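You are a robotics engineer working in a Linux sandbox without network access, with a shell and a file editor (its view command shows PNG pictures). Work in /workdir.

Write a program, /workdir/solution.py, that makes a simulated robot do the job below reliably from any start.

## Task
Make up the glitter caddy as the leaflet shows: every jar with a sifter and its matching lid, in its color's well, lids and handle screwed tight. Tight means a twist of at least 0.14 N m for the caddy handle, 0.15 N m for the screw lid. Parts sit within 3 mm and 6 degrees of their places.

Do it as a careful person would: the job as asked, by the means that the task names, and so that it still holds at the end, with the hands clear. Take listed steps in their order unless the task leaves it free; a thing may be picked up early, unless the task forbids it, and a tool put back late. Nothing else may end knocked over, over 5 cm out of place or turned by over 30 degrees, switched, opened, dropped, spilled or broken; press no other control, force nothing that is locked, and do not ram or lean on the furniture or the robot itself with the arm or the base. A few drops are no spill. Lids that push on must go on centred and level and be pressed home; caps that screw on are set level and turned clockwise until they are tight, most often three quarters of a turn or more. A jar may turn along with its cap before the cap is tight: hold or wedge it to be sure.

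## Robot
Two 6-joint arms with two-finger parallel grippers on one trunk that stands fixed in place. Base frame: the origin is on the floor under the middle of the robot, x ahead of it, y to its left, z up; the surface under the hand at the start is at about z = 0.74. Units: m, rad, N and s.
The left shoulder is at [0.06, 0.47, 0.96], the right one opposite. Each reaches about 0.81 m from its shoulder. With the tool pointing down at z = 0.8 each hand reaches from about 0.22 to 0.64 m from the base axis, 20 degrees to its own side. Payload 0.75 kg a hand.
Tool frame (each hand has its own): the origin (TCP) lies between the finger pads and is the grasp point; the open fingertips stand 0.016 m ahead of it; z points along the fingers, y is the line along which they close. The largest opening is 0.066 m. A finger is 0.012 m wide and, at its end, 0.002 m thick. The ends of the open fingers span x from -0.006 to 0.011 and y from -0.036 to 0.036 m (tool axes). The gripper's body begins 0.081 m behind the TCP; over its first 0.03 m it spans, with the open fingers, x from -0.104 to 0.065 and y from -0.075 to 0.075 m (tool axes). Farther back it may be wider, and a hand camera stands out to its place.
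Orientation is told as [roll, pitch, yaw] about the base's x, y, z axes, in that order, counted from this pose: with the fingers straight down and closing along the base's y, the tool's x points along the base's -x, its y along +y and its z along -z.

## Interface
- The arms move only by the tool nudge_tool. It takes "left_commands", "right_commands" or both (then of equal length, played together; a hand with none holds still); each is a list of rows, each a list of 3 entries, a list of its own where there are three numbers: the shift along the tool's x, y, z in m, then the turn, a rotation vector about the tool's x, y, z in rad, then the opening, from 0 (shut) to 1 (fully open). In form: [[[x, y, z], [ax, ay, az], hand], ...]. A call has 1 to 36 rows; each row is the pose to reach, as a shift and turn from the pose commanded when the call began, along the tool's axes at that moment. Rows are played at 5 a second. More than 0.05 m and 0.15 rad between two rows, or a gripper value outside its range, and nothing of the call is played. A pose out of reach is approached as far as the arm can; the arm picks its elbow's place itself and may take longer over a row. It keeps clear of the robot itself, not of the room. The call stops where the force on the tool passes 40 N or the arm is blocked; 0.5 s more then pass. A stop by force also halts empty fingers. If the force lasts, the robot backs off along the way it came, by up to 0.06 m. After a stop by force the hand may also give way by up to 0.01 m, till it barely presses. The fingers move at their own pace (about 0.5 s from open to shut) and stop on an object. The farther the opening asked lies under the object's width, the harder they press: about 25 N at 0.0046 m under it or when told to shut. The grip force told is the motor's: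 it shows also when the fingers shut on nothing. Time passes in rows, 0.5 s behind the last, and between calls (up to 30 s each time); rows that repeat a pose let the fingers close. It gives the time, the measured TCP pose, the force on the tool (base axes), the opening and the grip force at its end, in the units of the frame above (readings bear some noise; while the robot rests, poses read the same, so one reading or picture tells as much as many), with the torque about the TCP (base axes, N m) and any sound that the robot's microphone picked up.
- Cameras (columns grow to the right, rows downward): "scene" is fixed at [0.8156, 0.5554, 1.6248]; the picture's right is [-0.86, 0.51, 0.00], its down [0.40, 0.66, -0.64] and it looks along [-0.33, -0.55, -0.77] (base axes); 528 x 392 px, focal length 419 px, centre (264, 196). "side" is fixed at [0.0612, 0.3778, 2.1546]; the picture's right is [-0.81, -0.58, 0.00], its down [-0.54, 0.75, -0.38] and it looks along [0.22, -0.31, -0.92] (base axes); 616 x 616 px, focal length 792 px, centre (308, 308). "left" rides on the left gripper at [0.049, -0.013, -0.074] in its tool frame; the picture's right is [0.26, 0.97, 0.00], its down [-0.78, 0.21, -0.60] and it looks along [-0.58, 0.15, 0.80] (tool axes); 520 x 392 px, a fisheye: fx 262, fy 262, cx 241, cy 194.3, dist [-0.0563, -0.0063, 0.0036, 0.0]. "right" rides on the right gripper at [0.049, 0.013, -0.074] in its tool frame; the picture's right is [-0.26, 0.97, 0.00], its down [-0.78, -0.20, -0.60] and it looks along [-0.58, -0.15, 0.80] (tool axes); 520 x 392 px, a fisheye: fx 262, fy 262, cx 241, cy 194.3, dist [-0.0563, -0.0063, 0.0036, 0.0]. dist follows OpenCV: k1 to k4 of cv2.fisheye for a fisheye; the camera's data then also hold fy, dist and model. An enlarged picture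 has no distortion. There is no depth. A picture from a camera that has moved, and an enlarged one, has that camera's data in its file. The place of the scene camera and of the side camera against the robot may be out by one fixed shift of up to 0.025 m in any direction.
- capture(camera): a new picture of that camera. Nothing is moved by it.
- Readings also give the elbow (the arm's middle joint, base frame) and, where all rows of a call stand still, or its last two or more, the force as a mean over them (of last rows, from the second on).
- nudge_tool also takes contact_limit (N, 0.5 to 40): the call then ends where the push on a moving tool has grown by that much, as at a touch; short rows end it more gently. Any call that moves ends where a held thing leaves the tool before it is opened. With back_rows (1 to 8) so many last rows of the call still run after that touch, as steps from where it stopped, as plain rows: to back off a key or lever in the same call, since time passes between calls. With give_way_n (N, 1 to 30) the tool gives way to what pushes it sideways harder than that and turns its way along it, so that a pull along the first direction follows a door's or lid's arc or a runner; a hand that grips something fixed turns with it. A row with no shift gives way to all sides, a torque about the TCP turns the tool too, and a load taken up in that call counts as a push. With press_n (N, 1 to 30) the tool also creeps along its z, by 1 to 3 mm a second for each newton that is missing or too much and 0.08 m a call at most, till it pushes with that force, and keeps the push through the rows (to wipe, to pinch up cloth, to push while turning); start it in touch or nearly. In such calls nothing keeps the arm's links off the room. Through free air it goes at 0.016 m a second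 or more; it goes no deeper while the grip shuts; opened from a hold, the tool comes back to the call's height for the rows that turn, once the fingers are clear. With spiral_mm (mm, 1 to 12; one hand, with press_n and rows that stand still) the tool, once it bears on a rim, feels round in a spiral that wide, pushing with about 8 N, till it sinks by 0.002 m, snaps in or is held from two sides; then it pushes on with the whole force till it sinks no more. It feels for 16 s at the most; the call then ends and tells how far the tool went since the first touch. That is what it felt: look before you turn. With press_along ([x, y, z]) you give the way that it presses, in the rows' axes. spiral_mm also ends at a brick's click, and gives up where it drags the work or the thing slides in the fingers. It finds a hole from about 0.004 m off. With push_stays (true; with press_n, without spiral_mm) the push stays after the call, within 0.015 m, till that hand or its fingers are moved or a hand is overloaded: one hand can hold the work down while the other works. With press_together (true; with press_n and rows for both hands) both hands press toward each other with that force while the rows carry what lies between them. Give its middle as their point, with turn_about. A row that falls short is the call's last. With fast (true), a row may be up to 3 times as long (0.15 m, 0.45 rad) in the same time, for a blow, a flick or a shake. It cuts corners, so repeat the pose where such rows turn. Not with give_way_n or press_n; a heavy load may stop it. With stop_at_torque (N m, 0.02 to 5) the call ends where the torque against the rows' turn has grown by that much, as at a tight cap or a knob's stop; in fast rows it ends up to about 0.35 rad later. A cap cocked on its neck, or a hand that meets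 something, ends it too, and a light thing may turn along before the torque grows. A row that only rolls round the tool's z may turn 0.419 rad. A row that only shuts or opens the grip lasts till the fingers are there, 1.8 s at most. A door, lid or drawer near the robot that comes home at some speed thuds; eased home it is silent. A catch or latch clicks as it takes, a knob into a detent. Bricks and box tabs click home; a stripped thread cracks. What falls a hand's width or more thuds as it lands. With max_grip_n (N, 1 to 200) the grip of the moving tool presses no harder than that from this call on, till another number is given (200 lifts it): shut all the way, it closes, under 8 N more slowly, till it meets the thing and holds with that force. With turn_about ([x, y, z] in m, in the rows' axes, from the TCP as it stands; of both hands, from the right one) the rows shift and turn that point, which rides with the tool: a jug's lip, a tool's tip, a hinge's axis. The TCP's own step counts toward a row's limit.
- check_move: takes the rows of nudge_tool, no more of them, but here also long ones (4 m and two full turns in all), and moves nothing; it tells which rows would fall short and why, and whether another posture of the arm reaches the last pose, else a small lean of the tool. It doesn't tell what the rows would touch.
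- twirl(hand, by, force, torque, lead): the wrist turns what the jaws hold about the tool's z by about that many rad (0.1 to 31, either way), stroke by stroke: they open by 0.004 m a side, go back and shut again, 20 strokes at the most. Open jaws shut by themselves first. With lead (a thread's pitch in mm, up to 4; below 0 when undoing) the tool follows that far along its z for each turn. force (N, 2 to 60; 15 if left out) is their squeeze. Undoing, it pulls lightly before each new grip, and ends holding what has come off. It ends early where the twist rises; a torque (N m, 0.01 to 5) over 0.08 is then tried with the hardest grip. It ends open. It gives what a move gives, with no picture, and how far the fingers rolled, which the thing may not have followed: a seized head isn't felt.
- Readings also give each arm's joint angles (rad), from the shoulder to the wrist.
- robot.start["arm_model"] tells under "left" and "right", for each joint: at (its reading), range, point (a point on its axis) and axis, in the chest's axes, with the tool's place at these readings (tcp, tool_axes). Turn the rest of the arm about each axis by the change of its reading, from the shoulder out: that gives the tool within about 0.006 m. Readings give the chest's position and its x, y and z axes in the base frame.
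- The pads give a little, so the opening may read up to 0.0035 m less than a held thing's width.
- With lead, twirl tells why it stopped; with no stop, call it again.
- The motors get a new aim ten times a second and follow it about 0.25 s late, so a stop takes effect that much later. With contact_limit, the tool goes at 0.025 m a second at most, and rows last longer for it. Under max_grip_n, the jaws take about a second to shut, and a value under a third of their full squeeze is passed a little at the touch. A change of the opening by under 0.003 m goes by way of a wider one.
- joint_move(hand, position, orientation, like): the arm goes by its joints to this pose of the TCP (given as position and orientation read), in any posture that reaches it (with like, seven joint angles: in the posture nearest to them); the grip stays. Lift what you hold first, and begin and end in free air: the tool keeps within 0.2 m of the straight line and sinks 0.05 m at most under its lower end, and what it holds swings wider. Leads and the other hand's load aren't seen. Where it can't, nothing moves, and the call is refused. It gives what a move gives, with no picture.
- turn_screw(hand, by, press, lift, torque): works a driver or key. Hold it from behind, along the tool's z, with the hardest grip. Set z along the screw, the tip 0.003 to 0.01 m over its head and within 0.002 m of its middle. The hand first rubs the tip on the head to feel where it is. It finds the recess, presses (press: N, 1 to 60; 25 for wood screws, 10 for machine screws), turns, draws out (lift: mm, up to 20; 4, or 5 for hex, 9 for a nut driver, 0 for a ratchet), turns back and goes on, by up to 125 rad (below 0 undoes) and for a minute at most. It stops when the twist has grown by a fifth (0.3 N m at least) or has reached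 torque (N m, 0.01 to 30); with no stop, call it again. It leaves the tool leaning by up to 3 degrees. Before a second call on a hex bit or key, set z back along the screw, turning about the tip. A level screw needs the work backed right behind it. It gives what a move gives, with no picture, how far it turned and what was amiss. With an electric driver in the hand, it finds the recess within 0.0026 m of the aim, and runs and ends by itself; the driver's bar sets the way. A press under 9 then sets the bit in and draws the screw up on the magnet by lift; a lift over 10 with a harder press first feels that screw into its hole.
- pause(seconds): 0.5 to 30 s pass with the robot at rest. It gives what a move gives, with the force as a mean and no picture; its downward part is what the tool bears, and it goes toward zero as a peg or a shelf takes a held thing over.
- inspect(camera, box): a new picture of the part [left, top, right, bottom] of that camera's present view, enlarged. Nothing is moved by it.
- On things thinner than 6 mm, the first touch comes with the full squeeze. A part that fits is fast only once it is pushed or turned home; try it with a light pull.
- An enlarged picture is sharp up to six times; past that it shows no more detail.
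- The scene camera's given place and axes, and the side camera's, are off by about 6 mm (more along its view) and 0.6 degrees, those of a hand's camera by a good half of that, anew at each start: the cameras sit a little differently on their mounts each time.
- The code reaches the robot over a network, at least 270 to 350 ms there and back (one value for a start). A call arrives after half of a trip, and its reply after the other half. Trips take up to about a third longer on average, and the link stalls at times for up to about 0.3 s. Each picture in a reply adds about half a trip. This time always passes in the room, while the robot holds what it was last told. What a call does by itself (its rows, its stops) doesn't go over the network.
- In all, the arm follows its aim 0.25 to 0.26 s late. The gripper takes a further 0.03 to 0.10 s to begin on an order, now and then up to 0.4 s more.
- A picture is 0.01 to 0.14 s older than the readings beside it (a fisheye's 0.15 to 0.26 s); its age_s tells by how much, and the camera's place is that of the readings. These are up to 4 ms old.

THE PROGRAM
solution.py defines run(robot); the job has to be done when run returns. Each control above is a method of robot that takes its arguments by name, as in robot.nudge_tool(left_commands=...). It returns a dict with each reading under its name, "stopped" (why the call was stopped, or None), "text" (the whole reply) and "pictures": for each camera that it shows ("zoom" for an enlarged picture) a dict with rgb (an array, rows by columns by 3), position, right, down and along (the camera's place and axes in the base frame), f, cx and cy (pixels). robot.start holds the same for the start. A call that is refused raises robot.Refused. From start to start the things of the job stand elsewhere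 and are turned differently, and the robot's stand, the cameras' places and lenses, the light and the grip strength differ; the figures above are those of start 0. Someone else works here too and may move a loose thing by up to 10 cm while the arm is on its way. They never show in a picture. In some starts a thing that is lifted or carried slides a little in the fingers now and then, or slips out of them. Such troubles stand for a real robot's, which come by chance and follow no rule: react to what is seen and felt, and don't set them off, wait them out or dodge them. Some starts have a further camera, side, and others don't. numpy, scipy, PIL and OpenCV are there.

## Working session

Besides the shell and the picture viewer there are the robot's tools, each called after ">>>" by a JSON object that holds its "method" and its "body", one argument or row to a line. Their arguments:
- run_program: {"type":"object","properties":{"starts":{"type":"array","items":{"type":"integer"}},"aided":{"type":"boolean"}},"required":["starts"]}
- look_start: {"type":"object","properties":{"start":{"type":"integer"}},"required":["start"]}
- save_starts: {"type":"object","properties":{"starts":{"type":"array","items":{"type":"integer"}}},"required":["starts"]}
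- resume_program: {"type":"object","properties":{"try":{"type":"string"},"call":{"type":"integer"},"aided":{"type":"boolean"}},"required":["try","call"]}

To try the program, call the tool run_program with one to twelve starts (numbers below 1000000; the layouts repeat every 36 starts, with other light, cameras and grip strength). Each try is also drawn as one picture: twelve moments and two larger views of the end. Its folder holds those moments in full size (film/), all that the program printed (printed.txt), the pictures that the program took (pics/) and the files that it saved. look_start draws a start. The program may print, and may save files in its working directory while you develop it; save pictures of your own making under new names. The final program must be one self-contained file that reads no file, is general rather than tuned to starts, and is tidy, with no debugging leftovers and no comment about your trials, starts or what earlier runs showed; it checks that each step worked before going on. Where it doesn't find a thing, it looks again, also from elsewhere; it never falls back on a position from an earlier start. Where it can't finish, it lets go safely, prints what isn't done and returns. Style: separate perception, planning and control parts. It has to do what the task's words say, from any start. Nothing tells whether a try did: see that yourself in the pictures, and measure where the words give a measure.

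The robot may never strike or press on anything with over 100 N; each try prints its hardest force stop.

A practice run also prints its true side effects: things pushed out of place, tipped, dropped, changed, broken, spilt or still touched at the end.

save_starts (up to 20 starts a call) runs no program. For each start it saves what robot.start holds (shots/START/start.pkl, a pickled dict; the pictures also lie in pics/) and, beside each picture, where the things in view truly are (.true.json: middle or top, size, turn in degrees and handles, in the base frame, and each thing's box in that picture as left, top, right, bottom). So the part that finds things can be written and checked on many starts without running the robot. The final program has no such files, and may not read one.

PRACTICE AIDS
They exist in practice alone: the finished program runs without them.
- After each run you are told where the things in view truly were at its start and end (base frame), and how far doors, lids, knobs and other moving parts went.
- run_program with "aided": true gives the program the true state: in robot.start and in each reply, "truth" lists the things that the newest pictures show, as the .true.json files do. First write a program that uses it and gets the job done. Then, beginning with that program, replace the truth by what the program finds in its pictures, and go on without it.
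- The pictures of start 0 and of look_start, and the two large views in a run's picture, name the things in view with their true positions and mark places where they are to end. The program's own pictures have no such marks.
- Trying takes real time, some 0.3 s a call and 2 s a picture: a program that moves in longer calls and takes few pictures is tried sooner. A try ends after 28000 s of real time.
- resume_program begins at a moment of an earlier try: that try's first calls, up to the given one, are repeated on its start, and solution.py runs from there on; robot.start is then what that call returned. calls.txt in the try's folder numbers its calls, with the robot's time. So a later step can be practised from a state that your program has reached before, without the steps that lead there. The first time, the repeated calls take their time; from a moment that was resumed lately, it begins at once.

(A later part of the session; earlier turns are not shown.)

```bash
cd /workdir && cat src/60_plan.py
```

```text
# ======================================================================
# Planning: grasps, places and paths
# ======================================================================

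SCREWING_SIDE, HELPING_SIDE = SIDES = "right", "left"
STATION_REACH = 0.505  # from the screwing arm's shoulder to the caddy's stud
LIFT = 0.06
STAND_OFF = Pose(p=[0.0, 0.0, -0.065])  # from a grasp to where the hand has a last look
SLANTS = np.radians([0, *np.ravel(np.outer([10, 20, 30, 38, 46, 55, 65, 78, 90, 102, 117, 134, 150, 165], [1, -1])), 180])
SEATING_SLANT = {JAR: np.radians([-21, 39]), SIFTER: np.radians([-21, 21]), LID: (-0.01, 0.01), HANDLE: (-0.01, 0.01)}
ROOM_TO_GRASP, ROOM_TO_LEAVE = 0.009, 0.005
MAKESHIFTS = ((ROOM_TO_GRASP, 0.0, 0.0), (0.004, 0.0, 0.8),  # room, rise, cost
              (0.004, 0.004, 1.2), (0.004, 0.008, 1.6), (0.004, 0.012, 2.2))


def holding(shape, slant):
    """A part's pose in the tool's frame when the fingers lean against its axis by the slant."""
    R = rotation([0, slant, 0]) @ np.diag([1.0, -1.0, -1.0])
    return Pose(R, PAD - R[:, 2] * np.interp(abs(slant), [0.8, 1.4], [shape.grip, shape.waist]))


def holds_for(part):
    """The ways to hold a part, with their slants. A disc on its edge may also be taken by its faces."""
    holds = [(slant, holding(part.shape, slant)) for slant in SLANTS]
    if part.shape in (LID, SIFTER) and abs(part.pose.z[2]) < 0.7:
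        holds += [(math.pi, Pose.along([0, way, 0], PAD + UP * part.shape.radius / 2)) for way in (-1, 1)]
    return holds


def open_gap(shape, hold, room):
    return min(FULL_GAP, shape.width(hold) + 2 * room)


def has_purchase(shape, hold):
    """Whether both fingers close on enough of a part that has this pose in the tool's frame."""
    return all(shape.penetration(hold.inverse() @ skin) > 0.0025 for skin in finger_skins(shape.width(hold) - 0.008))


def brought_to(tool, hold, goal):
    """The tool's pose, least changed, in which what it holds has the goal's place and axis."""
    return Pose(rotation_onto((tool @ hold).z, goal.z) @ (tool @ hold).R, goal.p) @ hold.inverse()


class Obstacles:
    """All that stands on the table, grown by a margin: the crowded parts in the caddy as they are, the rest as height maps."""

    def __init__(self, world, *without, across=0.003, above=0.0015):
        self.placed, self.margin = [part for part in world.others(*without) if part.placed], across
        self.sure, self.unsure, self.crowd = (cv2.dilate(layer, Grid.disc(across)) + above for layer in
                                              (world.heights(*without, *self.placed), world.clutter, world.heights(*without)))

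    @classmethod
    def for_travel(cls, world, load):
        """With wide margins, and wherever someone may have pushed a loose part since it was seen."""
        obstacles = cls(world, load, across=0.018, above=0.015)
        for part in world.loose:
            if part is not load:
                near = Grid.distances(part.pose.p) < 0.125
                obstacles.sure[near] = np.maximum(obstacles.sure[near], part.cloud[:, 2].max() + 0.01)
        return obstacles

    def cost(self, points):
        """About 1 for a solid collision; less for a graze, or where clutter only may be."""
        index, z = Grid.index(points), points[..., 2]
        sure = np.clip((self.sure[index] - z) / 0.004, 0, 1)
        unsure = np.clip((self.unsure[index] - z) / 0.008, 0, 1) * np.interp(z, [0.77, 0.84], [0.8, 0.2])
        close = points[self.crowd[index] > z]
        depths = [part.shape.penetration(part.pose.inverse() @ close) for part in self.placed] if len(close) else []
        crowded = np.interp(max(depths, default=-1.0), [-self.margin, 0.0, 0.02], [0.0, 0.25, 3.0])
        return float(sure.max() + unsure.max() + sure.mean() + unsure.mean() + crowded)


@dataclass
class Stance:
    cost: float
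    tool: Pose


def best_stance(chain, shape, pose, hold, room, obstacles, roll=0.0, failed=()):
    """The best way round a part's axis for the hand to hold it at this pose, with room to open, if there is one."""
    stances, points = [], np.concatenate([gripper_points(open_gap(shape, hold, room)), *finger_skins(shape.width(hold))])
    for turn in np.arange(24) * math.pi / 12:
        tool = pose @ Pose(rotation(UP * turn)) @ hold.inverse()
        if tool.z[2] < 0.1 and all(map(chain.reaches, (tool, tool.raised(LIFT), tool @ STAND_OFF))):
            joints = chain.inverse(tool)
            if abs(joints[5]) < 2.7:
                approach = tool @ points - np.outer([0, 0.015, 0.035], tool.z)[:, None]
                strain = 8 * max(0.0, chain.stretch(tool) - 0.93) + 0.1 * abs(joints[3]) + 0.04 * abs(joints[5] - roll)
                strain += 0.7 * sum(norm(tool.step_to(other) * [10, 10, 10, 1, 1, 1]) < 0.3 for other in failed)
                stances.append(Stance(10 * obstacles.cost(approach) + strain + (1 + tool.z[2]), tool))
    return min(stances, key=lambda stance: stance.cost, default=None)


@dataclass
class Grasp(Stance):
    side: str
    slant: float
    hold: Pose
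    gap: float


@dataclass
class Transfer:
    """One arm takes a part at the grasp and brings it to the goal."""
    cost: float
    grasp: Grasp
    goal: Pose
    seats: bool


class Planner:
    TOLERABLE = 5.0

    def __init__(self, world, chains):
        self.world, self.chains = world, chains
        self.failed = []  # the stances that were tried since a part was last picked up

    def release(self, part, side, hold, goal, obstacles, roll=0.0):
        """How to hold a part at a goal. On the mat it may be let go from a little higher."""
        goal = goal if self.world.over_caddy(goal.p) else goal.raised(0.005)
        return best_stance(self.chains[side], part.shape, goal, hold, ROOM_TO_LEAVE, obstacles, roll, self.failed)

    def grasps(self, part, obstacles):
        """The best grasp for each arm and slant; with a narrower opening or higher up where there is little room."""
        shape = part.shape
        for (side, chain), (slant, hold) in itertools.product(self.chains.items(), holds_for(part)):
            found = []
            for room, rise, cost in MAKESHIFTS:
                stance = best_stance(chain, shape, part.pose.raised(rise), hold, room, obstacles, failed=self.failed)
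                if not stance or not has_purchase(shape, held := stance.tool.inverse() @ part.pose):
                    break
                found.append(Grasp(stance.cost + cost, stance.tool, side, slant, held, open_gap(shape, hold, room)))
                if stance.cost < 1.0:
                    break
            yield from sorted(found, key=lambda grasp: grasp.cost)[:1]

    def transfer(self, part, keep_out=None):
        """The next move of a part: to its seat if one grasp does it, else to a better spot on the mat.

        With keep_out (points), it only moves away from those."""
        world, others = self.world, Obstacles(self.world, part)
        grasps = list(self.grasps(part, others))

        def options(goal, chosen, extra, obstacles=others):
            for grasp in chosen:
                if release := self.release(part, grasp.side, grasp.hold, goal, obstacles):
                    yield Transfer(grasp.cost + release.cost + 0.5 * abs(grasp.slant) + extra, grasp, goal, seats=not extra)

        def stages():
            if keep_out is None:
                low, high = SEATING_SLANT[part.shape]
                yield options(world.seat(part), [grasp for grasp in grasps if low < grasp.slant < high], 0.0,
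                              Obstacles(world, part, *world.under(part)))
            spots = self._free_spots(part, keep_out)
            for cost, spot in spots:
                yield options(world.rest(part, UP, spot), grasps, 1.5 + cost)
            for cost, spot in spots[:5] if part.pose.z[2] < -0.3 else ():
                yield options(world.rest(part, -UP, spot), grasps, 6.0 + cost)
            for (cost, spot), axis in itertools.product(spots[:15], circle(6)) if part.pose.z[2] < 0.8 else ():
                goal = world.rest(part, axis, spot)
                if (righting := self._righting_cost(part, goal, others)) < self.TOLERABLE:
                    yield options(goal, grasps, 1.5 + cost + righting + 1.5 * (part.pose.z[2] > -0.3))

        found = []
        for count, stage in enumerate(stages()):
            found += stage
            if count % 5 == 0 and any(option.cost < self.TOLERABLE - 2 * option.seats for option in found):
                break
        return min(found, key=lambda option: option.cost, default=None)

    def blocker(self, part, grasp):
        """A loose neighbour without which a part would be much easier to take than by this grasp."""
        def cost_without(other):
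            return min([grasp.cost] + [option.cost for option in self.grasps(part, Obstacles(self.world, part, other))])
        neighbours = [other for other in self.world.covers(part.pose.p, part) if not other.placed and grasp.cost > 2]
        return next((other for other in neighbours if cost_without(other) < grasp.cost - 1.5), None)

    def _righting_cost(self, part, lying, obstacles):
        """What it will take to stand a part upright from a pose on its side."""
        upright = self.world.rest(part, UP, lying.p)
        stances = ([self.release(part, side, holding(part.shape, slant), pose, obstacles) for pose in (lying.raised(-0.005), upright)]
                   for side in SIDES for slant in np.radians([-46, 46]))
        return min((grasp.cost + release.cost for grasp, release in stances if grasp and release), default=math.inf)

    def put_down(self, part, side, hold):
        """A free spot, upright or else lying, for a part that is in the hand."""
        obstacles = Obstacles(self.world, part)
        for axis in (UP, *circle(4), -UP, part.pose.z):
            for _, spot in self._free_spots(part):
                goal = self.world.rest(part, axis, spot)
                release = self.release(part, side, hold, goal, obstacles)
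                if release and release.cost < self.TOLERABLE:
                    return goal
        return None

    def _free_spots(self, part, keep_out=None):
        """Roomy spots on the mat with their costs, those first that the screwing arm reaches best."""
        taken = (self.world.heights(part) > MAT_TOP + 0.002) | (self.world.clutter > 0)
        room = ndimage.distance_transform_edt(~taken) * Grid.CELL
        for point in [self.world.caddy.p] if keep_out is None else keep_out:
            room = np.minimum(room, Grid.distances(point) - CADDY_RADIUS - 0.01)
        reach = Grid.distances(self.chains[SCREWING_SIDE].shoulder)
        costs = 20 * np.maximum(0.06 - room, 0) + 6 * np.maximum(reach - 0.53, 0) + Grid.distances(part.pose.p)
        costs += 0.1 * sum(Grid.distances(tool.p) < 0.08 for tool in self.failed)
        costs[(room < 0.036) | (self.world.mat.margin < 0.028)] = np.inf
        spots = []
        while len(spots) < 30 and np.isfinite(costs.min()):
            cell = np.unravel_index(costs.argmin(), costs.shape)
            spots.append((costs[cell], Grid.POINTS[cell]))
            costs[Grid.distances(Grid.POINTS[cell]) < 0.05] = np.inf
        return spots

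    def caddy_track(self):
        """Points from the caddy to where one hand reaches every well from straight above."""
        world, helper = self.world, self.chains[HELPING_SIDE]
        allowed = (Grid.distances(self.chains[SCREWING_SIDE].shoulder) < STATION_REACH) & (world.mat.margin > 0.08)
        clear = ndimage.distance_transform_edt(world.clutter == 0) * Grid.CELL

        def cost(track):
            return (norm(level(track[-1] - helper.shoulder)) + 0.02 * len(self.in_the_way(track))
                    + max(0.0, CADDY_RADIUS - Grid.at(world.mat.margin, track[-1]))
                    + 3 * max(0.0, CADDY_RADIUS + 0.01 - Grid.at(clear, track[-1])))

        stations = Grid.POINTS[::2, ::2][allowed[::2, ::2]] + UP * world.caddy.p[2]
        return min((np.linspace(world.caddy.p, station, 8) for station in stations), key=cost)

    def caddy_in_reach(self):
        return norm(level(self.world.caddy.p - self.chains[SCREWING_SIDE].shoulder)) < STATION_REACH + 0.012

    def in_the_way(self, track):
        def gap(part):
            return np.linalg.norm(level(track[:, None] - [*part.ends, part.pose.p]), axis=2).min() - CADDY_RADIUS - part.shape.radius
        return [part for part in self.world.loose if gap(part) < (0.022 if part.shape is HANDLE else 0.012)]

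    def sequence(self):
        """All parts in the leaflet's order, each kind beginning with the well that is hardest to reach.

        The sifters are alike, so those near the helping arm are given the wells near it."""
        world, helper, screwer = self.world, self.chains[HELPING_SIDE].shoulder, self.chains[SCREWING_SIDE].shoulder
        jars = sorted(world.jars, key=lambda jar: -norm(world.seat(jar).p - helper))
        sifters = sorted(world.sifters, key=lambda sifter: -norm(sifter.pose.p - helper) if sifter.pose else 0)
        for sifter, jar in zip(sifters, jars):
            sifter.well = jar.well
        lids = sorted(world.lids, key=lambda lid: -norm(world.caddy @ well_centre(lid.well) - screwer))
        return [*jars, *sifters, *lids, world.handle]


def route(chain, joints, goal, points, obstacles):
    """Joint angles from here to a pose, over what is in the way and no higher than that takes."""
    start, options = chain.forward(joints), []
    lowest = min(start.p[2], goal.p[2])
    for rise in np.arange(0, 0.3, 0.015):
        first, last = (chain.nearest(pose.raised(max(0.0, lowest + rise - pose.p[2]))) for pose in (start, goal))
        cruise = joint_steps(chain.inverse(first), chain.inverse(last), np.array([0.02, 0.03, 0.04, 0.08, 0.06, 0.15]))
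        poses = [chain.forward(step) for step in cruise]
        cost = obstacles.cost(np.array([pose @ points for pose in poses])) + any(map(chain.is_cramped, poses))
        options.append((cost + 0.5 * rise, first, cruise, last))
        if cost == 0:
            break
    _, first, cruise, last = min(options, key=lambda option: option[0])
    return chain.line(start, first) + cruise + chain.line(last, goal)


def is_high(tool):
    """Whether the gripper is above even the tallest part."""
    return (tool @ gripper_points(FULL_GAP))[:, 2].min() > MAT_TOP + HANDLE.length + 0.03


def viewpoint(chain, mount, point, distance, slant=0.2, swing=0.0):
    """A tool pose from which the hand's camera looks down at a point, as nearly as asked as the arm allows."""
    aim = unit(mount.z + 1.2 * UP)
    changes = lattice(([0.05, 0, 0], -8, 20), ([0, 0.3, 0], -4, 4), ([0, 0, 0.03], -2, 4))
    for tilt, turn, farther in changes[np.argsort(np.linalg.norm(changes * [1, 0.7, 6], axis=1))]:
        R = tool_axes(bearing(point - chain.shoulder) + swing + turn, slant + tilt - angle_between(aim, UP))
        tool = Pose(R, point - R @ (mount.p + (distance + farther) * aim))
        if chain.reaches(tool) and is_high(tool):
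            return tool
    return resting_pose(chain)


def resting_pose(chain):
    return Pose(tool_axes(0.0), chain.shoulder + [0.3, 0.0, 0.06])


def peeping_pose(eye, tool, point, closeness):
    """The tool, shifted a little so that its camera sees the point past what it holds."""
    camera = tool @ eye.mount
    sight = unit(tool.z + closeness * camera.z)
    shift = level(point - camera.p - sight * (point - camera.p)[2] / min(sight[2], -0.5))
    poses = [tool.shifted(unit(shift) * min(norm(shift), most)) for most in (0.06, 0.04, 0.02)]
    return next(filter(eye.chain.reaches, map(eye.chain.nearest, poses)), tool)


def calibration_postures(eye, point, count):
    """Postures, high over everything, whose views of a point tell most about an arm's errors."""
    chain, mount, options = eye.chain, eye.mount, []
    for pitch, lean, roll, distance in itertools.product((0, 0.35, 0.7, 1.0), (-0.35, 0, 0.35),
                                                         (-1.6, -0.8, 0, 0.8, 1.6), (0.22, 0.26, 0.3, 0.36)):
        R = tool_axes(bearing(point - chain.shoulder), pitch) @ rotation([lean, 0, 0]) @ rotation([0, 0, roll])
        tool = Pose(R, point - R @ (mount.p + distance * unit(mount.z + 0.6 * UP)))
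        steep = unit((tool @ mount).p - point)[2] > 0.6
        if steep and is_high(tool) and chain.reaches(tool) and tool.p[0] < point[0] + 0.02:
            joints = chain.inverse(tool)
            gains = np.c_[eye.sensitivity(joints, point) * HandEye.SPREAD, np.diag([0.05, 0.05, 0.05, 0, 0, 0.1])]
            gains /= SIGHTING_NOISE[:, None]
            options.append((joints, gains.T @ gains))
    known, postures = np.eye(18), []
    while options and len(postures) < count:
        joints, gain = options.pop(int(np.argmax([np.linalg.slogdet(known + option[1])[1] for option in options])))
        known = known + gain
        postures.append(joints)
    return sorted(postures, key=lambda joints: joints[5])
```

```bash
cd /workdir && cat src/70_arm.py src/75_scout.py
```

```text
# ======================================================================
# Control: the arms
# ======================================================================

class Setback(Exception):
    """A step didn't work out; it can be tried again after a new look."""


class Arm:
    """Moves one hand through true poses, allowing for its joints' offsets, sag and friction."""

    ROWS_PER_CALL = 36

    def __init__(self, robot, side):
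        self.robot, self.side = robot, side
        self.chain = Chain(robot.start["arm_model"][side], np.round(robot.start["chest position"], 3))
        self.eye = HandEye(self.chain)
        self.opening = 1.0
        self.command = None  # the motors' aim
        self.adrift = True  # the aim is lost after a stop or a move by feel
        self.load = self.hold = None  # the part in the hand and its pose in the tool's frame
        self._read(robot.start)
        self.lens = self.eye.view(robot.start["pictures"][side], self.motors, self.gap)

    @property
    def joints(self):
        return self.motors + self.eye.offsets

    @property
    def pose(self):
        return self.chain.forward(self.joints)

    def _read(self, reply):
        turn = Rotation.from_euler("xyz", reply[f"{self.side}_orientation"]).as_matrix()
        self._stand_at(self.chain.inverse(Pose(turn @ TOOL_DOWN, reply[f"{self.side}_position"])))
        self.gap = reply[f"{self.side}_finger_gap"]
        self.squeeze = reply[f"{self.side}_finger_force"]

    def _stand_at(self, motors):
        self.motors = motors
        if self.load:
            self.load.pose = self.pose @ self.hold

    def _call(self, name, **arguments):
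        try:
            return getattr(self.robot, name)(**arguments)
        except self.robot.Refused as reason:
            self.adrift = True
            raise Setback(f"the robot refused a call: {reason}") from reason

    def _nudge(self, steps, **feel):
        """Plays rows of six numbers and returns why they were stopped, if they were."""
        rows = [[step[:3].tolist(), step[3:].tolist(), self.opening] for step in steps]
        reply = self._call("nudge_tool", **{f"{self.side}_commands": rows}, **feel)
        self._read(self._call("pause", seconds=1.0) if reply["stopped"] and not feel else reply)
        stopped = reply["stopped"] or ("a pose was out of reach" if "out of reach" in reply["text"] else "")
        self.adrift |= bool(feel or stopped)
        if self.load and not self.holds(self.load.shape.width(self.hold)):
            part, self.load = self.load, None
            if not part.placed:
                part.lose()
            raise Setback(f"the {part} slipped out of the fingers")
        return stopped

    def _lag_limits(self, motors):
        """How far each joint trails its command while its angle rises, and while it falls."""
        load = norm((self.chain.links(motors)[2][3] - self.chain.shoulder)[:2]) / 0.52
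        return (np.radians([-0.1, 1.3 * load - 0.85, 0.0, -0.12, -0.15, -0.15]),
                np.radians([0.1, 1.9 * load**2, 0.4, 0.12, 0.25, 0.1]))

    def _commands(self, path):
        """Motor commands that take up each joint's slack along a path of true joint angles."""
        motors, (least, most) = self.motors, self._lag_limits(self.motors)
        lag = np.clip(motors - self.command, least - 0.012, most + 0.012)  # any more is a push on something
        for joints in path:
            change = np.clip(joints - self.eye.offsets, *self.chain.ends.T) - motors
            motors = motors + change
            slack = np.where(change > 0, *self._lag_limits(motors)) - lag
            rate = np.where(slack * change < 0, 5.0, 0.1) * np.abs(change)
            lag = lag + np.clip(slack, -rate, rate)
            yield motors - lag

    def relax(self):
        """Aims the motors so that the hand stays where it is without pushing."""
        self.command = self.motors - np.mean(self._lag_limits(self.motors), axis=0)
        aim, sign = self.chain.forward(self.command), self.chain.handedness
        with suppress(Setback):  # refused close to the robot's body; the next move tries again
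            reply = self._call("joint_move", hand=self.side, position=aim.p.tolist(),
                               orientation=Rotation.from_matrix(aim.R @ TOOL_DOWN).as_euler("xyz").tolist(),
                               like=np.insert(self.command * [sign, 1, 1, sign, 1, sign], 2, 0.0).tolist())
            self._read(reply)
            self.adrift = bool(reply["stopped"])

    def follow(self, path, stride=0.04):
        """Goes through true joint angles and eases into the last."""
        if self.adrift:
            self.relax()
        stops = [self.command]
        for command in self._commands(path):
            stops += joint_steps(stops[-1], command, 0.04)
        poses = [self.chain.forward(stop) for stop in stops]
        steps = np.array([a.step_to(b) for a, b in zip(poses, poses[1:])])
        lengths = np.maximum(np.linalg.norm(steps[:, :3], axis=1) / stride, np.linalg.norm(steps[:, 3:], axis=1) / 0.135)
        marks = np.r_[0, np.cumsum(lengths + 1e-6)]
        to_go = np.r_[np.arange(0.9, marks[-1], 1.0)[::-1], [d for d in (0.35, 0.1) if d < marks[-1]], 0]
        rows = list(np.column_stack([np.interp(marks[-1] - to_go, marks, joint) for joint in np.transpose(stops)]))
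        while rows:
            aim = self.chain.forward(self.command)
            steps = [aim.step_to(self.chain.forward(row)) for row in rows[:self.ROWS_PER_CALL]]
            steps = list(itertools.takewhile(lambda step: norm(step[3:]) < 2.0, steps))
            self.command, rows = rows[len(steps) - 1], rows[len(steps):]
            if stopped := self._nudge(steps):
                raise Setback(stopped)

    def move(self, pose, stride=0.02):
        self.follow(self.chain.line(self.pose, self.chain.nearest(pose)), stride)

    def swing(self, joints):
        self.follow(joint_steps(self.joints, joints, 0.1))

    def line_up(self, pose, way, tolerance, point=PAD):
        """Creeps along a way up to a pose, till a point of the tool is on that line or the way is blocked."""
        self.move(pose.shifted(-0.008 * way))
        for distance in (0.006, 0.004, 0.003, 0.002, 0.001, 0.0):
            miss = self.pose @ point - pose @ point
            if norm(np.cross(miss, way)) < tolerance or norm(miss) > 0.018:
                return
            self.move(pose.shifted(-distance * way), 0.01)

    def grip(self, gap):
        self.opening = min(1.0, gap / FULL_GAP)
        self._nudge([np.zeros(6)] * 2)

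    def holds(self, width):
        return 0.65 * width < self.gap < width + 0.002

    def let_go(self):
        if self.adrift:
            self.relax()
        part, self.load = self.load, None
        self.grip(open_gap(part.shape, self.hold, ROOM_TO_LEAVE) if part else self.gap + 2 * ROOM_TO_GRASP)

    def roll_to(self, roll):
        """Rolls the open hand on the spot."""
        if self.adrift:
            self.relax()
        angles = joint_steps(0.0, roll - self.joints[5], 0.4)
        self.command = self.command + np.eye(6)[5] * angles[-1]
        self._nudge([np.eye(6)[5] * angle for angle in angles])

    def twist(self, angle, pace, press, torque):
        """Presses on the load and turns it clockwise by up to the angle; True if the torque was met."""
        if self.adrift:
            self.relax()
        start, pivot = self.load.pose, level(self.hold.p)
        angles = np.r_[np.zeros(2), np.arange(pace, min(angle, self.chain.limits[5, 1] - self.motors[5]), pace)]
        steps = [np.r_[pivot - rotation(UP * angle) @ pivot, UP * angle] for angle in angles]
        stopped = self._nudge(steps, press_n=press, stop_at_torque=torque)
        if self.load.pose.p[2] > start.p[2] + 0.005:  # the robot has backed off, with all that hangs on the thread
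            self.move(brought_to(self.pose, self.hold, start), 0.005)
        return "torque" in stopped

    def zoom(self, points, radius):
        """An enlarged picture of what lies within the radius of some points."""
        lens, points = self.lens, np.atleast_2d(points)
        lens.pose = self.pose @ self.eye.mount
        pixels, radii = lens.project(points), np.array([[radius * lens.scale(point)] for point in points])
        low, high = np.min(pixels - radii, axis=0), np.max(pixels + radii, axis=0)
        half = min(np.max(high - low), lens.height) / 2
        middle = np.clip((low + high) / 2, half, np.array([lens.width, lens.height]) - half)
        reply = self._call("inspect", camera=self.side, box=[int(v) for v in np.r_[middle - half, middle + half]])
        view = self.eye.view(reply["pictures"]["zoom"], self.motors, self.gap)
        self._stand_at(view.motors)
        return view


class Hands:
    """Both arms; only one at a time works over the table."""

    def __init__(self, robot, world):
        self.world = world
        self.arms = {side: Arm(robot, side) for side in SIDES}
        self.working = self.arms[SCREWING_SIDE]

    def take(self, side):
        for arm in self.arms.values():
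            if arm.side != side:
                self.park(arm)
        self.working = self.arms[side]
        return self.working

    def take_nearest(self, point):
        return self.take(min(SIDES, key=lambda side: norm(point - self.arms[side].chain.shoulder)))

    def park(self, arm):
        rest = resting_pose(arm.chain)
        if norm(arm.pose.p - rest.p) > 0.03:
            self.travel(arm, rest)

    def travel(self, arm, goal):
        goal = arm.chain.nearest(goal)
        if self.world.mat is None:
            arm.swing(arm.chain.inverse(goal))
            return
        points = np.r_[gripper_points(FULL_GAP), arm.hold @ arm.load.shape.skin(0.012) if arm.load else [PAD]]
        arm.follow(route(arm.chain, arm.joints, goal, points, Obstacles.for_travel(self.world, arm.load)))


# ======================================================================
# Control: looking
# ======================================================================

class Scout:
    """Takes the hands' cameras where they are needed and keeps the world up to date."""

    SWEEPS = {"right": [(0.36, -0.1), (0.36, -0.32), (0.36, -0.54), (0.63, -0.54), (0.63, -0.32), (0.63, -0.1)],
              "left": [(0.36, 0.38), (0.63, 0.38), (0.63, 0.12), (0.36, 0.12)]}

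    def __init__(self, hands, world):
        self.hands, self.world = hands, world

    def look(self, arm, point, distance, radius, slant=0.2, swing=0.0):
        arm.opening = 1.0
        self.hands.travel(arm, viewpoint(arm.chain, arm.eye.mount, point, distance, slant, swing))
        return arm.zoom(point, radius)

    def sweep(self, side, swing=0.0):
        """Pictures of all of the table on one side."""
        arm = self.hands.take(side)
        return [self.look(arm, np.array([x, y + 0.1 * swing, MAT_TOP]), 0.42, 0.23, swing=swing) for x, y in self.SWEEPS[side]]

    def get_bearings(self):
        """Finds out where the hands and their cameras truly are, and what lies where."""
        for swing in (0.0, 0.5, -0.5):
            views, sightings = [], []
            for side in SIDES:
                swept = self.sweep(side, swing)
                self.hands.working.eye.balance(swept)
                views += swept
                sightings += self._tour(self.hands.working, [view for view, _ in sightings[-1:]] or swept)
            if len(sightings) >= 10:
                self.world.caddy, misses = calibrate([arm.eye for arm in self.hands.arms.values()], sightings)
                if max(misses) < 0.002:
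                    break
        if self.world.caddy is None:
            raise Setback("the caddy wasn't found")
        views = [view.eye.corrected(view) for view in views]
        self.world.mat = Mat(views)
        for arm in self.hands.arms.values():
            arm.chain.wall = self.world.mat.corner[1] - TABLE_BORDER
        self._take_stock(views)

    def _tour(self, arm, views):
        """Sightings of the caddy, which is somewhere in the views, from telling postures."""
        caddy = max(map(find_caddy, views), key=lambda fit: fit.support * fit.visible)
        sightings = []
        for joints in calibration_postures(arm.eye, caddy.pose.p, 6) if caddy.support > 0.4 else ():
            arm.swing(joints)
            for radius in (0.135, 0.3):
                view = arm.zoom(caddy.pose.p, radius)
                fit = find_caddy(view)
                if fit.support > 0.55 and fit.visible > 0.7:
                    sightings.append((view, view.pose.inverse() @ fit.pose))
                    break
        return sightings

    def _take_stock(self, views):
        self.world.find_parts(views)
        self.world.clutter = find_clutter(views, self.world.mat, self.world.clouds())

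    def find(self, parts):
        """Looks all over the table, from new angles each time, till these parts are found."""
        for swing in (0.6, -0.6, 0.0):
            if all(part.pose for part in parts):
                return
            first = self.hands.working.side
            self._take_stock([view for side in sorted(SIDES, key=lambda side: side != first) for view in self.sweep(side, swing)])

    def _views_round(self, arm, point, distance, radius):
        return [self.look(arm, point, distance, radius, slant, swing) for slant, swing in ((0.55, 0.8), (0.05, 0.0), (0.55, -0.8))]

    def look_round(self, arm, point, distance=0.3, radius=0.17):
        """Looks at the surroundings of a point from three sides."""
        self.world.find_parts(self._views_round(arm, point, distance, radius))

    def examine(self, part):
        """Finds out afresh how a part lies."""
        part.lose()
        self.look_round(self.hands.take_nearest(part.last_spot), part.last_spot, 0.24, 0.06 + 0.6 * part.shape.length)
        if not part.pose:
            raise Setback(f"the {part} isn't where it was")

    def spot(self, arm, part):
        """Makes sure from close by where a loose part is."""
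        view, spread = arm.zoom(part.ends, 0.04), freedom(0.003, 0.0015, 0.03, 0.03)
        fit, upturned = (fit_near([view], self.world.edges(part, pose), pose, spread, around(0.008, 0.002))
                         for pose in (part.pose, part.pose.upturned()))
        if self.world.over_caddy(part.pose.p) and fit.length < 0.06:
            return  # hidden behind its neighbours, but it has just been examined
        if upturned.support > max(fit.support + 0.08, PLAIN[part.shape]):
            part.pose = upturned.pose
            raise Setback(f"the {part} lies the other way up")
        self._update(part, fit, SEEN[part.shape] * (0.9 if self.world.is_awkward(part) else 1.15))

    @staticmethod
    def _update(part, fit, least):
        if fit.support < least:
            part.lose()
            raise Setback(f"the {part} isn't where it was")
        part.pose = fit.pose

    def check_hold(self, arm, view=None):
        """Updates where the load sits between the fingers; True if it is plainly about where it was."""
        part, before = arm.load, arm.load.ends
        fit = fit_held(part, view or arm.zoom(part.ends, 0.04), arm.pose, arm.hold)
        if fit.support > HELD:
            part.pose, arm.hold = fit.pose, arm.pose.inverse() @ fit.pose
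        return fit.support > SEEN[part.shape] and max(map(norm, part.ends - before)) < 0.005

    def check_caddy(self, views):
        """Follows small shifts of the caddy."""
        world = self.world
        fit = fit_near(views, unhidden(ring_edges, world.caddy, world.covers(world.caddy.p)), world.caddy,
                       freedom(0.003, 0.0, yaw=0.04), around(0.006, yaw=0.08))
        if fit.support < 0.45:
            raise Setback("the caddy isn't where it was")
        world.move_caddy(fit.pose)

    def find_caddy_again(self, arm):
        world = self.world
        for distance, swing in ((0.28, 0.0), (0.42, 0.6), (0.42, -0.6)):
            view = self.look(arm, world.caddy.p, distance, 0.6 * distance, swing=swing)
            rough = find_caddy(view).pose
            starts = world.caddy, Pose(rotation(UP * bearing(rough.R[:, 0])), [*rough.p[:2], world.caddy.p[2]])
            edges = unhidden(ring_edges, world.caddy, [part for part in world.parts if part.placed])
            fit = max((fit_near([view], edges, start, freedom(0.008, 0.0, yaw=0.1), around(0.012, yaw=0.12))
                       for start in starts), key=lambda fit: fit.support)
            if fit.support > 0.55:
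                world.move_caddy(fit.pose)
                return
        raise Setback("the caddy wasn't found")

    def centre(self, view, part):
        """Updates where a placed part stands within the play of its seat."""
        start = self.world.seat(part) if part.shape is JAR else part.pose
        fit = fit_edges([view], self.world.edges(part, start), start, freedom(0.001, 0.0), (0.0035, 0.002))
        self._update(part, fit, -1.0 if part.shape is JAR else HELD)  # from above, a jar hardly stands out from its ring

    def measure(self, views, part):
        """Updates the pose of a part that has been let go at its seat."""
        self._update(part, self.world.fit_seated(part, views, part.pose.p), SEATED[part.shape])

    def confirm(self, views, parts):
        """Counts parts as done if the pictures show them in their places."""
        self.check_caddy(views)
        for part in parts:
            self.measure(views, part)
            if not self.world.sits(part):
                part.lose()
                raise Setback(f"the {part} doesn't sit in its place")
            self.world.settle(part)

    def check_result(self):
        """Has a last look at the finished caddy."""
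        world, arm = self.world, self.hands.working
        self.find_caddy_again(arm)
        self.confirm(self._views_round(arm, world.caddy.p + UP * 0.04, 0.27, 0.12), [*world.lids, world.handle])
```

```bash
cd /workdir && cat src/80_work.py src/90_job.py
```

```text
# ======================================================================
# Control: handling the parts
# ======================================================================

@dataclass(frozen=True)
class Thread:
    catch: float  # the height over the seat at which it catches
    strokes: int  # of the wrist, after the first, till it is home
    torque: float
    press: float  # keeps the jar or the caddy from turning along in the last twist
    pace: float  # of that twist, in rad a row


@dataclass(frozen=True)
class Fitting:
    """How a part goes into its place; heights are over its seat."""
    rim: float  # where it lands if it is far off centre
    stages: tuple  # the heights to aim for in turn, each with the one that has to be reached
    bare: float  # how much of its foot the fingers have to leave free
    thread: Thread = None


FITTINGS = {
    JAR: Fitting(0.017, ((0.011, 0.015), (0.0, 0.005)), 0.012),
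    SIFTER: Fitting(0.0056, ((-0.001, 0.0027),), 0.0033),
    LID: Fitting(0.021, ((0.015, 0.019), (0.0035, 0.0075)), 0.0, Thread(0.005, 1, 0.15, 21.0, 0.03)),
    HANDLE: Fitting(0.012, ((0.006, 0.01),), 0.07, Thread(0.004, 4, 0.14, 8.0, 0.015)),
}


class Handler:
    """Picks parts up, sets them down or in, and screws them tight."""

    START_ROLL = -2.6

    def __init__(self, hands, world, planner, scout):
        self.hands, self.world, self.planner, self.scout = hands, world, planner, scout
        self.subject = None  # the part that was last worked on, or None for the caddy

    def transfer(self, part, keep_out=None):
        """Takes a part to its seat or, where one grasp can't do that, to a better spot."""
        self.subject, thread = part, FITTINGS[part.shape].thread
        self.scout.find([part])
        if not part.pose:
            raise Setback(f"the {part} wasn't found")
        if self.world.is_awkward(part):
            self.scout.examine(part)
        if thread and self.world.sits(part, thread.catch):
            part.placed = True
        elif self.world.sits(part):
            self.world.settle(part)
        else:
            self._carry(part, keep_out)

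    def _carry(self, part, keep_out):
        plan = self.planner.transfer(part, keep_out)
        if plan is None:
            raise Setback(f"the {part} is out of reach")
        if keep_out is None and (blocker := self.planner.blocker(part, plan.grasp)):
            inward = unit(level(self.hands.arms[plan.grasp.side].chain.shoulder - part.pose.p))
            self.transfer(blocker, [self.world.caddy.p, part.pose.p, part.pose.p + 0.06 * inward])
            return
        arm = self.pick(part, plan.grasp)
        if not plan.seats:
            self.put_down(arm, plan.goal)
        elif FITTINGS[part.shape].thread:
            self.start_thread(arm)
        else:
            self.set_in(arm)

    def pick(self, part, grasp):
        """Looks at a part from close by, then grasps and lifts it."""
        arm = self.hands.take(grasp.side)
        arm.opening = 1.0
        self.planner.failed.append(grasp.tool)
        self.hands.travel(arm, grasp.tool @ STAND_OFF @ Pose(p=[0.02 * (grasp.tool.z[2] < -0.95), 0, 0]))
        self.scout.spot(arm, part)
        self._close_on(arm, part.shape, grasp.hold, brought_to(grasp.tool, grasp.hold, part.pose), grasp.gap)
        arm.load, arm.hold = part, centred(arm.pose.inverse() @ part.pose, part.shape)
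        arm.move(arm.pose.raised(LIFT))
        self.planner.failed.clear()
        self.scout.check_hold(arm)
        return arm

    def _close_on(self, arm, shape, hold, grasp, gap=None):
        if norm(arm.pose.p - grasp.p) > 0.03:
            arm.opening = (gap or open_gap(shape, hold, ROOM_TO_GRASP)) / FULL_GAP
            arm.move(grasp.shifted(-0.037 * grasp.z))
        arm.line_up(grasp.shifted(-0.001 * grasp.z), grasp.z, 0.0012)
        arm.move(grasp, 0.01)
        if norm(arm.pose.p - grasp.p) > 0.012:
            self.planner.failed += [grasp] * 3
            arm.move(grasp @ STAND_OFF)
            raise Setback(f"the way to the {shape.name} is blocked")
        arm.grip(0.0)
        if not arm.holds(shape.width(hold)):
            raise Setback(f"the fingers missed the {shape.name}")

    def _bring_over(self, arm, goal, height):
        """Carries the load up to the goal, and looks at it again if it has slid on the way.

        Returns a picture of both and the tool's pose at the goal."""
        part = arm.load
        foot, obstacles = goal.p - UP * part.shape.depth(goal.z), Obstacles(self.world, part, *self.world.under(part))
        for closeness in (0.45, 0.15, 0.3):
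            roll = self.START_ROLL if FITTINGS[part.shape].thread else arm.joints[5]
            stance = self.planner.release(part, arm.side, arm.hold, goal, obstacles, roll)
            if stance is None or stance.cost > 2 * Planner.TOLERABLE:
                raise Setback(f"the {part} can't be set down as it is held")
            self.planner.failed.append(stance.tool)
            self.hands.travel(arm, peeping_pose(arm.eye, stance.tool.raised(height), foot, closeness))
            self.planner.failed.pop()
            view = arm.zoom([foot, part.spot], 0.04)
            if self.scout.check_hold(arm, view):
                break
        return view, stance.tool

    def put_down(self, arm, goal):
        """Sets the load on the mat."""
        part = arm.load
        _, tool = self._bring_over(arm, goal, 0.04)
        tool = brought_to(tool, arm.hold, goal)
        arm.move(tool.raised(0.012))
        arm.move(tool.raised(max(-0.001, MAT_TOP - np.min((tool @ finger_skins(arm.gap))[..., 2]))), 0.006)
        self._leave(arm)
        self.scout.spot(arm, part)

    def _leave(self, arm):
        arm.let_go()
        arm.move(arm.pose.raised(LIFT))

    def insert(self, arm):
        """Lowers the load into or onto its seat, with a new look each time that it lands on a rim."""
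        world, part = self.world, arm.load
        fitting, under = FITTINGS[part.shape], world.under(part)
        top = max([other.cloud[:, 2].max() for other in world.parts if other.placed] + [world.caddy.p[2] + STUD.length])
        for shift in (np.zeros(3), np.zeros(3), *0.001 * circle(3)):
            seat = world.seat(part)
            view, tool = self._bring_over(arm, seat, top + 0.014 + part.shape.length / 2 - seat.p[2])
            askew = norm(arm.hold.z[:2]) > 0.08 or norm(level(arm.hold @ (UP * part.shape.grip))) > 0.0045
            bare = np.min(arm.hold.inverse() @ finger_skins(arm.gap) @ UP) + part.shape.length / 2
            if bare < fitting.bare or (askew and fitting.thread):
                raise Setback(f"the {part} sits badly in the fingers")
            self.scout.check_caddy([view])
            if under:
                self.scout.centre(view, under[-1])
                shift = shift + 0.6 * level(under[-1].pose.p - under[0].pose.p)
            if self._lower(arm, brought_to(tool, arm.hold, world.seat(part).shifted(shift))):
                return
        raise Setback(f"the {part} didn't go in")

    def _lower(self, arm, home):
        """Lowers the load past each rim in turn; False, and back above them, if it landed on one."""
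        fitting, foot = FITTINGS[arm.load.shape], arm.hold @ (-UP * arm.load.shape.length / 2)
        arm.move(home.raised(max(arm.pose.p[2] - home.p[2] - 0.004, fitting.rim + 0.012)))
        arm.line_up(home.raised(fitting.rim + 0.001), -UP, 0.0006, foot)
        for aim, limit in fitting.stages:
            arm.move(home.raised(aim), 0.005)
            if arm.pose.p[2] - home.p[2] > limit:
                arm.move(home.raised(fitting.rim + 0.01))
                return False
        return True

    def set_in(self, arm):
        """Puts a jar or a sifter in its place."""
        self.insert(arm)
        self._finish(arm)

    def _finish(self, arm):
        part = arm.load
        self._leave(arm)
        part.pose = self.world.seat(part)
        self.scout.confirm([arm.zoom(part.ends, 0.05)], [part])

    def start_thread(self, arm):
        self.insert(arm)
        arm.load.placed = True
        self._run_down(arm)
        arm.let_go()

    @staticmethod
    def _run_down(arm):
        """One long, light stroke; True if the thread came home with a rise of the torque."""
        return arm.twist(4.8, 0.145, 4.0, 0.12)

    def tighten(self, part):
        """Runs a lid or the handle home, stroke by stroke, and twists it tight."""
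        arm, thread = self.hands.take(SCREWING_SIDE), FITTINGS[part.shape].thread
        self.subject = part
        for stroke in range(1, thread.strokes + 7):
            self._take_anew(arm, part)
            if not self._run_down(arm) and stroke < thread.strokes:
                arm.let_go()
                continue
            margin = np.interp(stroke - thread.strokes, [0, 1, 4], [0.04, 0.025, 0.015])
            met = arm.twist(0.38, thread.pace, min(thread.press, 0.8 * arm.squeeze), thread.torque + margin)
            slid = part.pose.p[2] < self.world.seat(part).p[2] - 0.01  # then the fingers may be turning the jar instead
            if met and not slid:
                self._finish(arm)
                return
            self._leave(arm)
            part.pose = self.world.seat(part)
        raise Setback(f"the {part} didn't get tight")

    def _take_anew(self, arm, part):
        """Grips a part on its thread with the wrist wound back."""
        world, hold = self.world, holding(part.shape, 0.0)
        if norm(arm.pose @ hold.p - part.pose.p) < 0.02:
            arm.roll_to(self.START_ROLL)
        else:
            obstacles = Obstacles(world, part, *world.under(part))
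            stance = self.planner.release(part, arm.side, hold, Pose(p=part.pose.p), obstacles, self.START_ROLL)
            if stance is None:
                raise Setback(f"the {part} is out of reach")
            self.hands.travel(arm, stance.tool.raised(0.045))
        self.scout.measure([arm.zoom(part.ends, 0.036)], part)
        if part.pose.p[2] > world.seat(part).p[2] + FITTINGS[part.shape].thread.catch + 0.003:
            part.placed = False
            arm.move(arm.pose.raised(LIFT))
            raise Setback(f"the {part} hasn't caught its thread")
        self._close_on(arm, part.shape, hold, brought_to(arm.pose, hold, Pose(p=part.pose.p)))
        arm.load, arm.hold = part, hold

    def drag_caddy(self, station):
        """Slides the caddy over the mat by its stud."""
        world, arm = self.world, self.hands.take(SCREWING_SIDE)
        self.subject = None
        stud, obstacles = Pose(p=world.caddy.p + UP * STUD.length / 2), Obstacles(world, STUD, above=0.0)
        stances = [best_stance(arm.chain, STUD, stud, holding(STUD, slant), ROOM_TO_GRASP, obstacles) for slant in SLANTS]
        stance = min(filter(None, stances), key=lambda stance: stance.cost, default=None)
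        if stance is None:
            raise Setback("the caddy is out of reach")
        self.hands.travel(arm, stance.tool.shifted(-0.08 * stance.tool.z))
        self.scout.check_caddy([arm.zoom(world.caddy.p, CADDY_RADIUS)])
        grasp = stance.tool.shifted(level(world.caddy.p - stud.p))
        self._close_on(arm, STUD, stance.tool.inverse() @ stud, grasp)
        for share in (0.9, 1.0):
            arm.move(grasp.shifted(share * level(station - world.caddy.p)), 0.012)
        world.move_caddy(world.caddy.shifted(level(arm.pose.p - grasp.p)))
        arm.relax()
        self._leave(arm)
        self.scout.find_caddy_again(arm)

    def clear(self, arm):
        """Empties a hand after a setback, without dropping anything, and lifts it away."""
        if arm.load and not arm.load.placed:
            arm.move(arm.pose.raised(0.02))
            self.scout.check_hold(arm)
            goal = self.planner.put_down(arm.load, arm.side, arm.hold)
            if goal is None:
                raise Setback(f"there is no place to put the {arm.load} down")
            self.put_down(arm, goal)
        elif arm.opening == 0.0:
            self._leave(arm)


# ======================================================================
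# Control: the job
# ======================================================================

class Job:
    TRIES = 22  # steps and recoveries for each part, and for the caddy

    def __init__(self, robot):
        self.world = World()
        self.hands = Hands(robot, self.world)
        self.planner = Planner(self.world, {side: arm.chain for side, arm in self.hands.arms.items()})
        self.scout = Scout(self.hands, self.world)
        self.handler = Handler(self.hands, self.world, self.planner, self.scout)
        self.tries = Counter()

    def assemble(self):
        while self.world.mat is None:
            self._attempt("first look", self.scout.get_bearings)
        self._attempt("first look", self.scout.find, self.world.parts)
        self._keep_caddy_in_reach()
        sequence = self.planner.sequence()
        while True:
            if part := next((part for part in sequence if not part.done), None):
                self._keep_caddy_in_reach()
                self._attempt(part, self.handler.tighten if part.placed else self.handler.transfer, part)
            elif self._attempt("last look", self.scout.check_result):
                return

    def wind_up(self):
        """Puts down whatever is still held and takes the hands away."""
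        for step in (self.handler.clear, self.hands.park):
            for _ in range(3):
                with suppress(Setback):
                    step(self.hands.working)
                    break

    def _keep_caddy_in_reach(self):
        while not (self.planner.caddy_in_reach() or any(part.placed for part in self.world.parts)):
            self._attempt("caddy", self._fetch_caddy)

    def _fetch_caddy(self):
        track = self.planner.caddy_track()
        for part in self.planner.in_the_way(track):
            self.handler.transfer(part, track)
        if not self.planner.in_the_way(track):
            self.handler.drag_caddy(track[-1])

    def _attempt(self, subject, step, *arguments):
        """Takes a step and tells whether it worked; if not, gets ready for another try."""
        self.tries[subject] += 1
        if self.tries[subject] > self.TRIES:
            raise Setback(f"too many tries with the {subject}")
        try:
            step(*arguments)
            return True
        except Setback:
            self._attempt(subject, self._recover)
            return False

    def _recover(self):
        world, arm, part = self.world, self.hands.working, self.handler.subject
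        if world.mat is None:
            return
        site = world.caddy.p if part is None or part.whereabouts is None else part.whereabouts
        self.handler.clear(arm)
        if norm(level(site - world.caddy.p)) < 2 * CADDY_RADIUS:
            self.scout.find_caddy_again(arm)
        self.scout.look_round(arm, level(site) + UP * MAT_TOP)


def run(robot):
    job = Job(robot)
    try:
        job.assemble()
    except Setback as setback:
        print(f"Stopped: {setback}. Not done:", ", ".join(str(part) for part in job.world.parts if not part.done))
    finally:
        job.wind_up()
```

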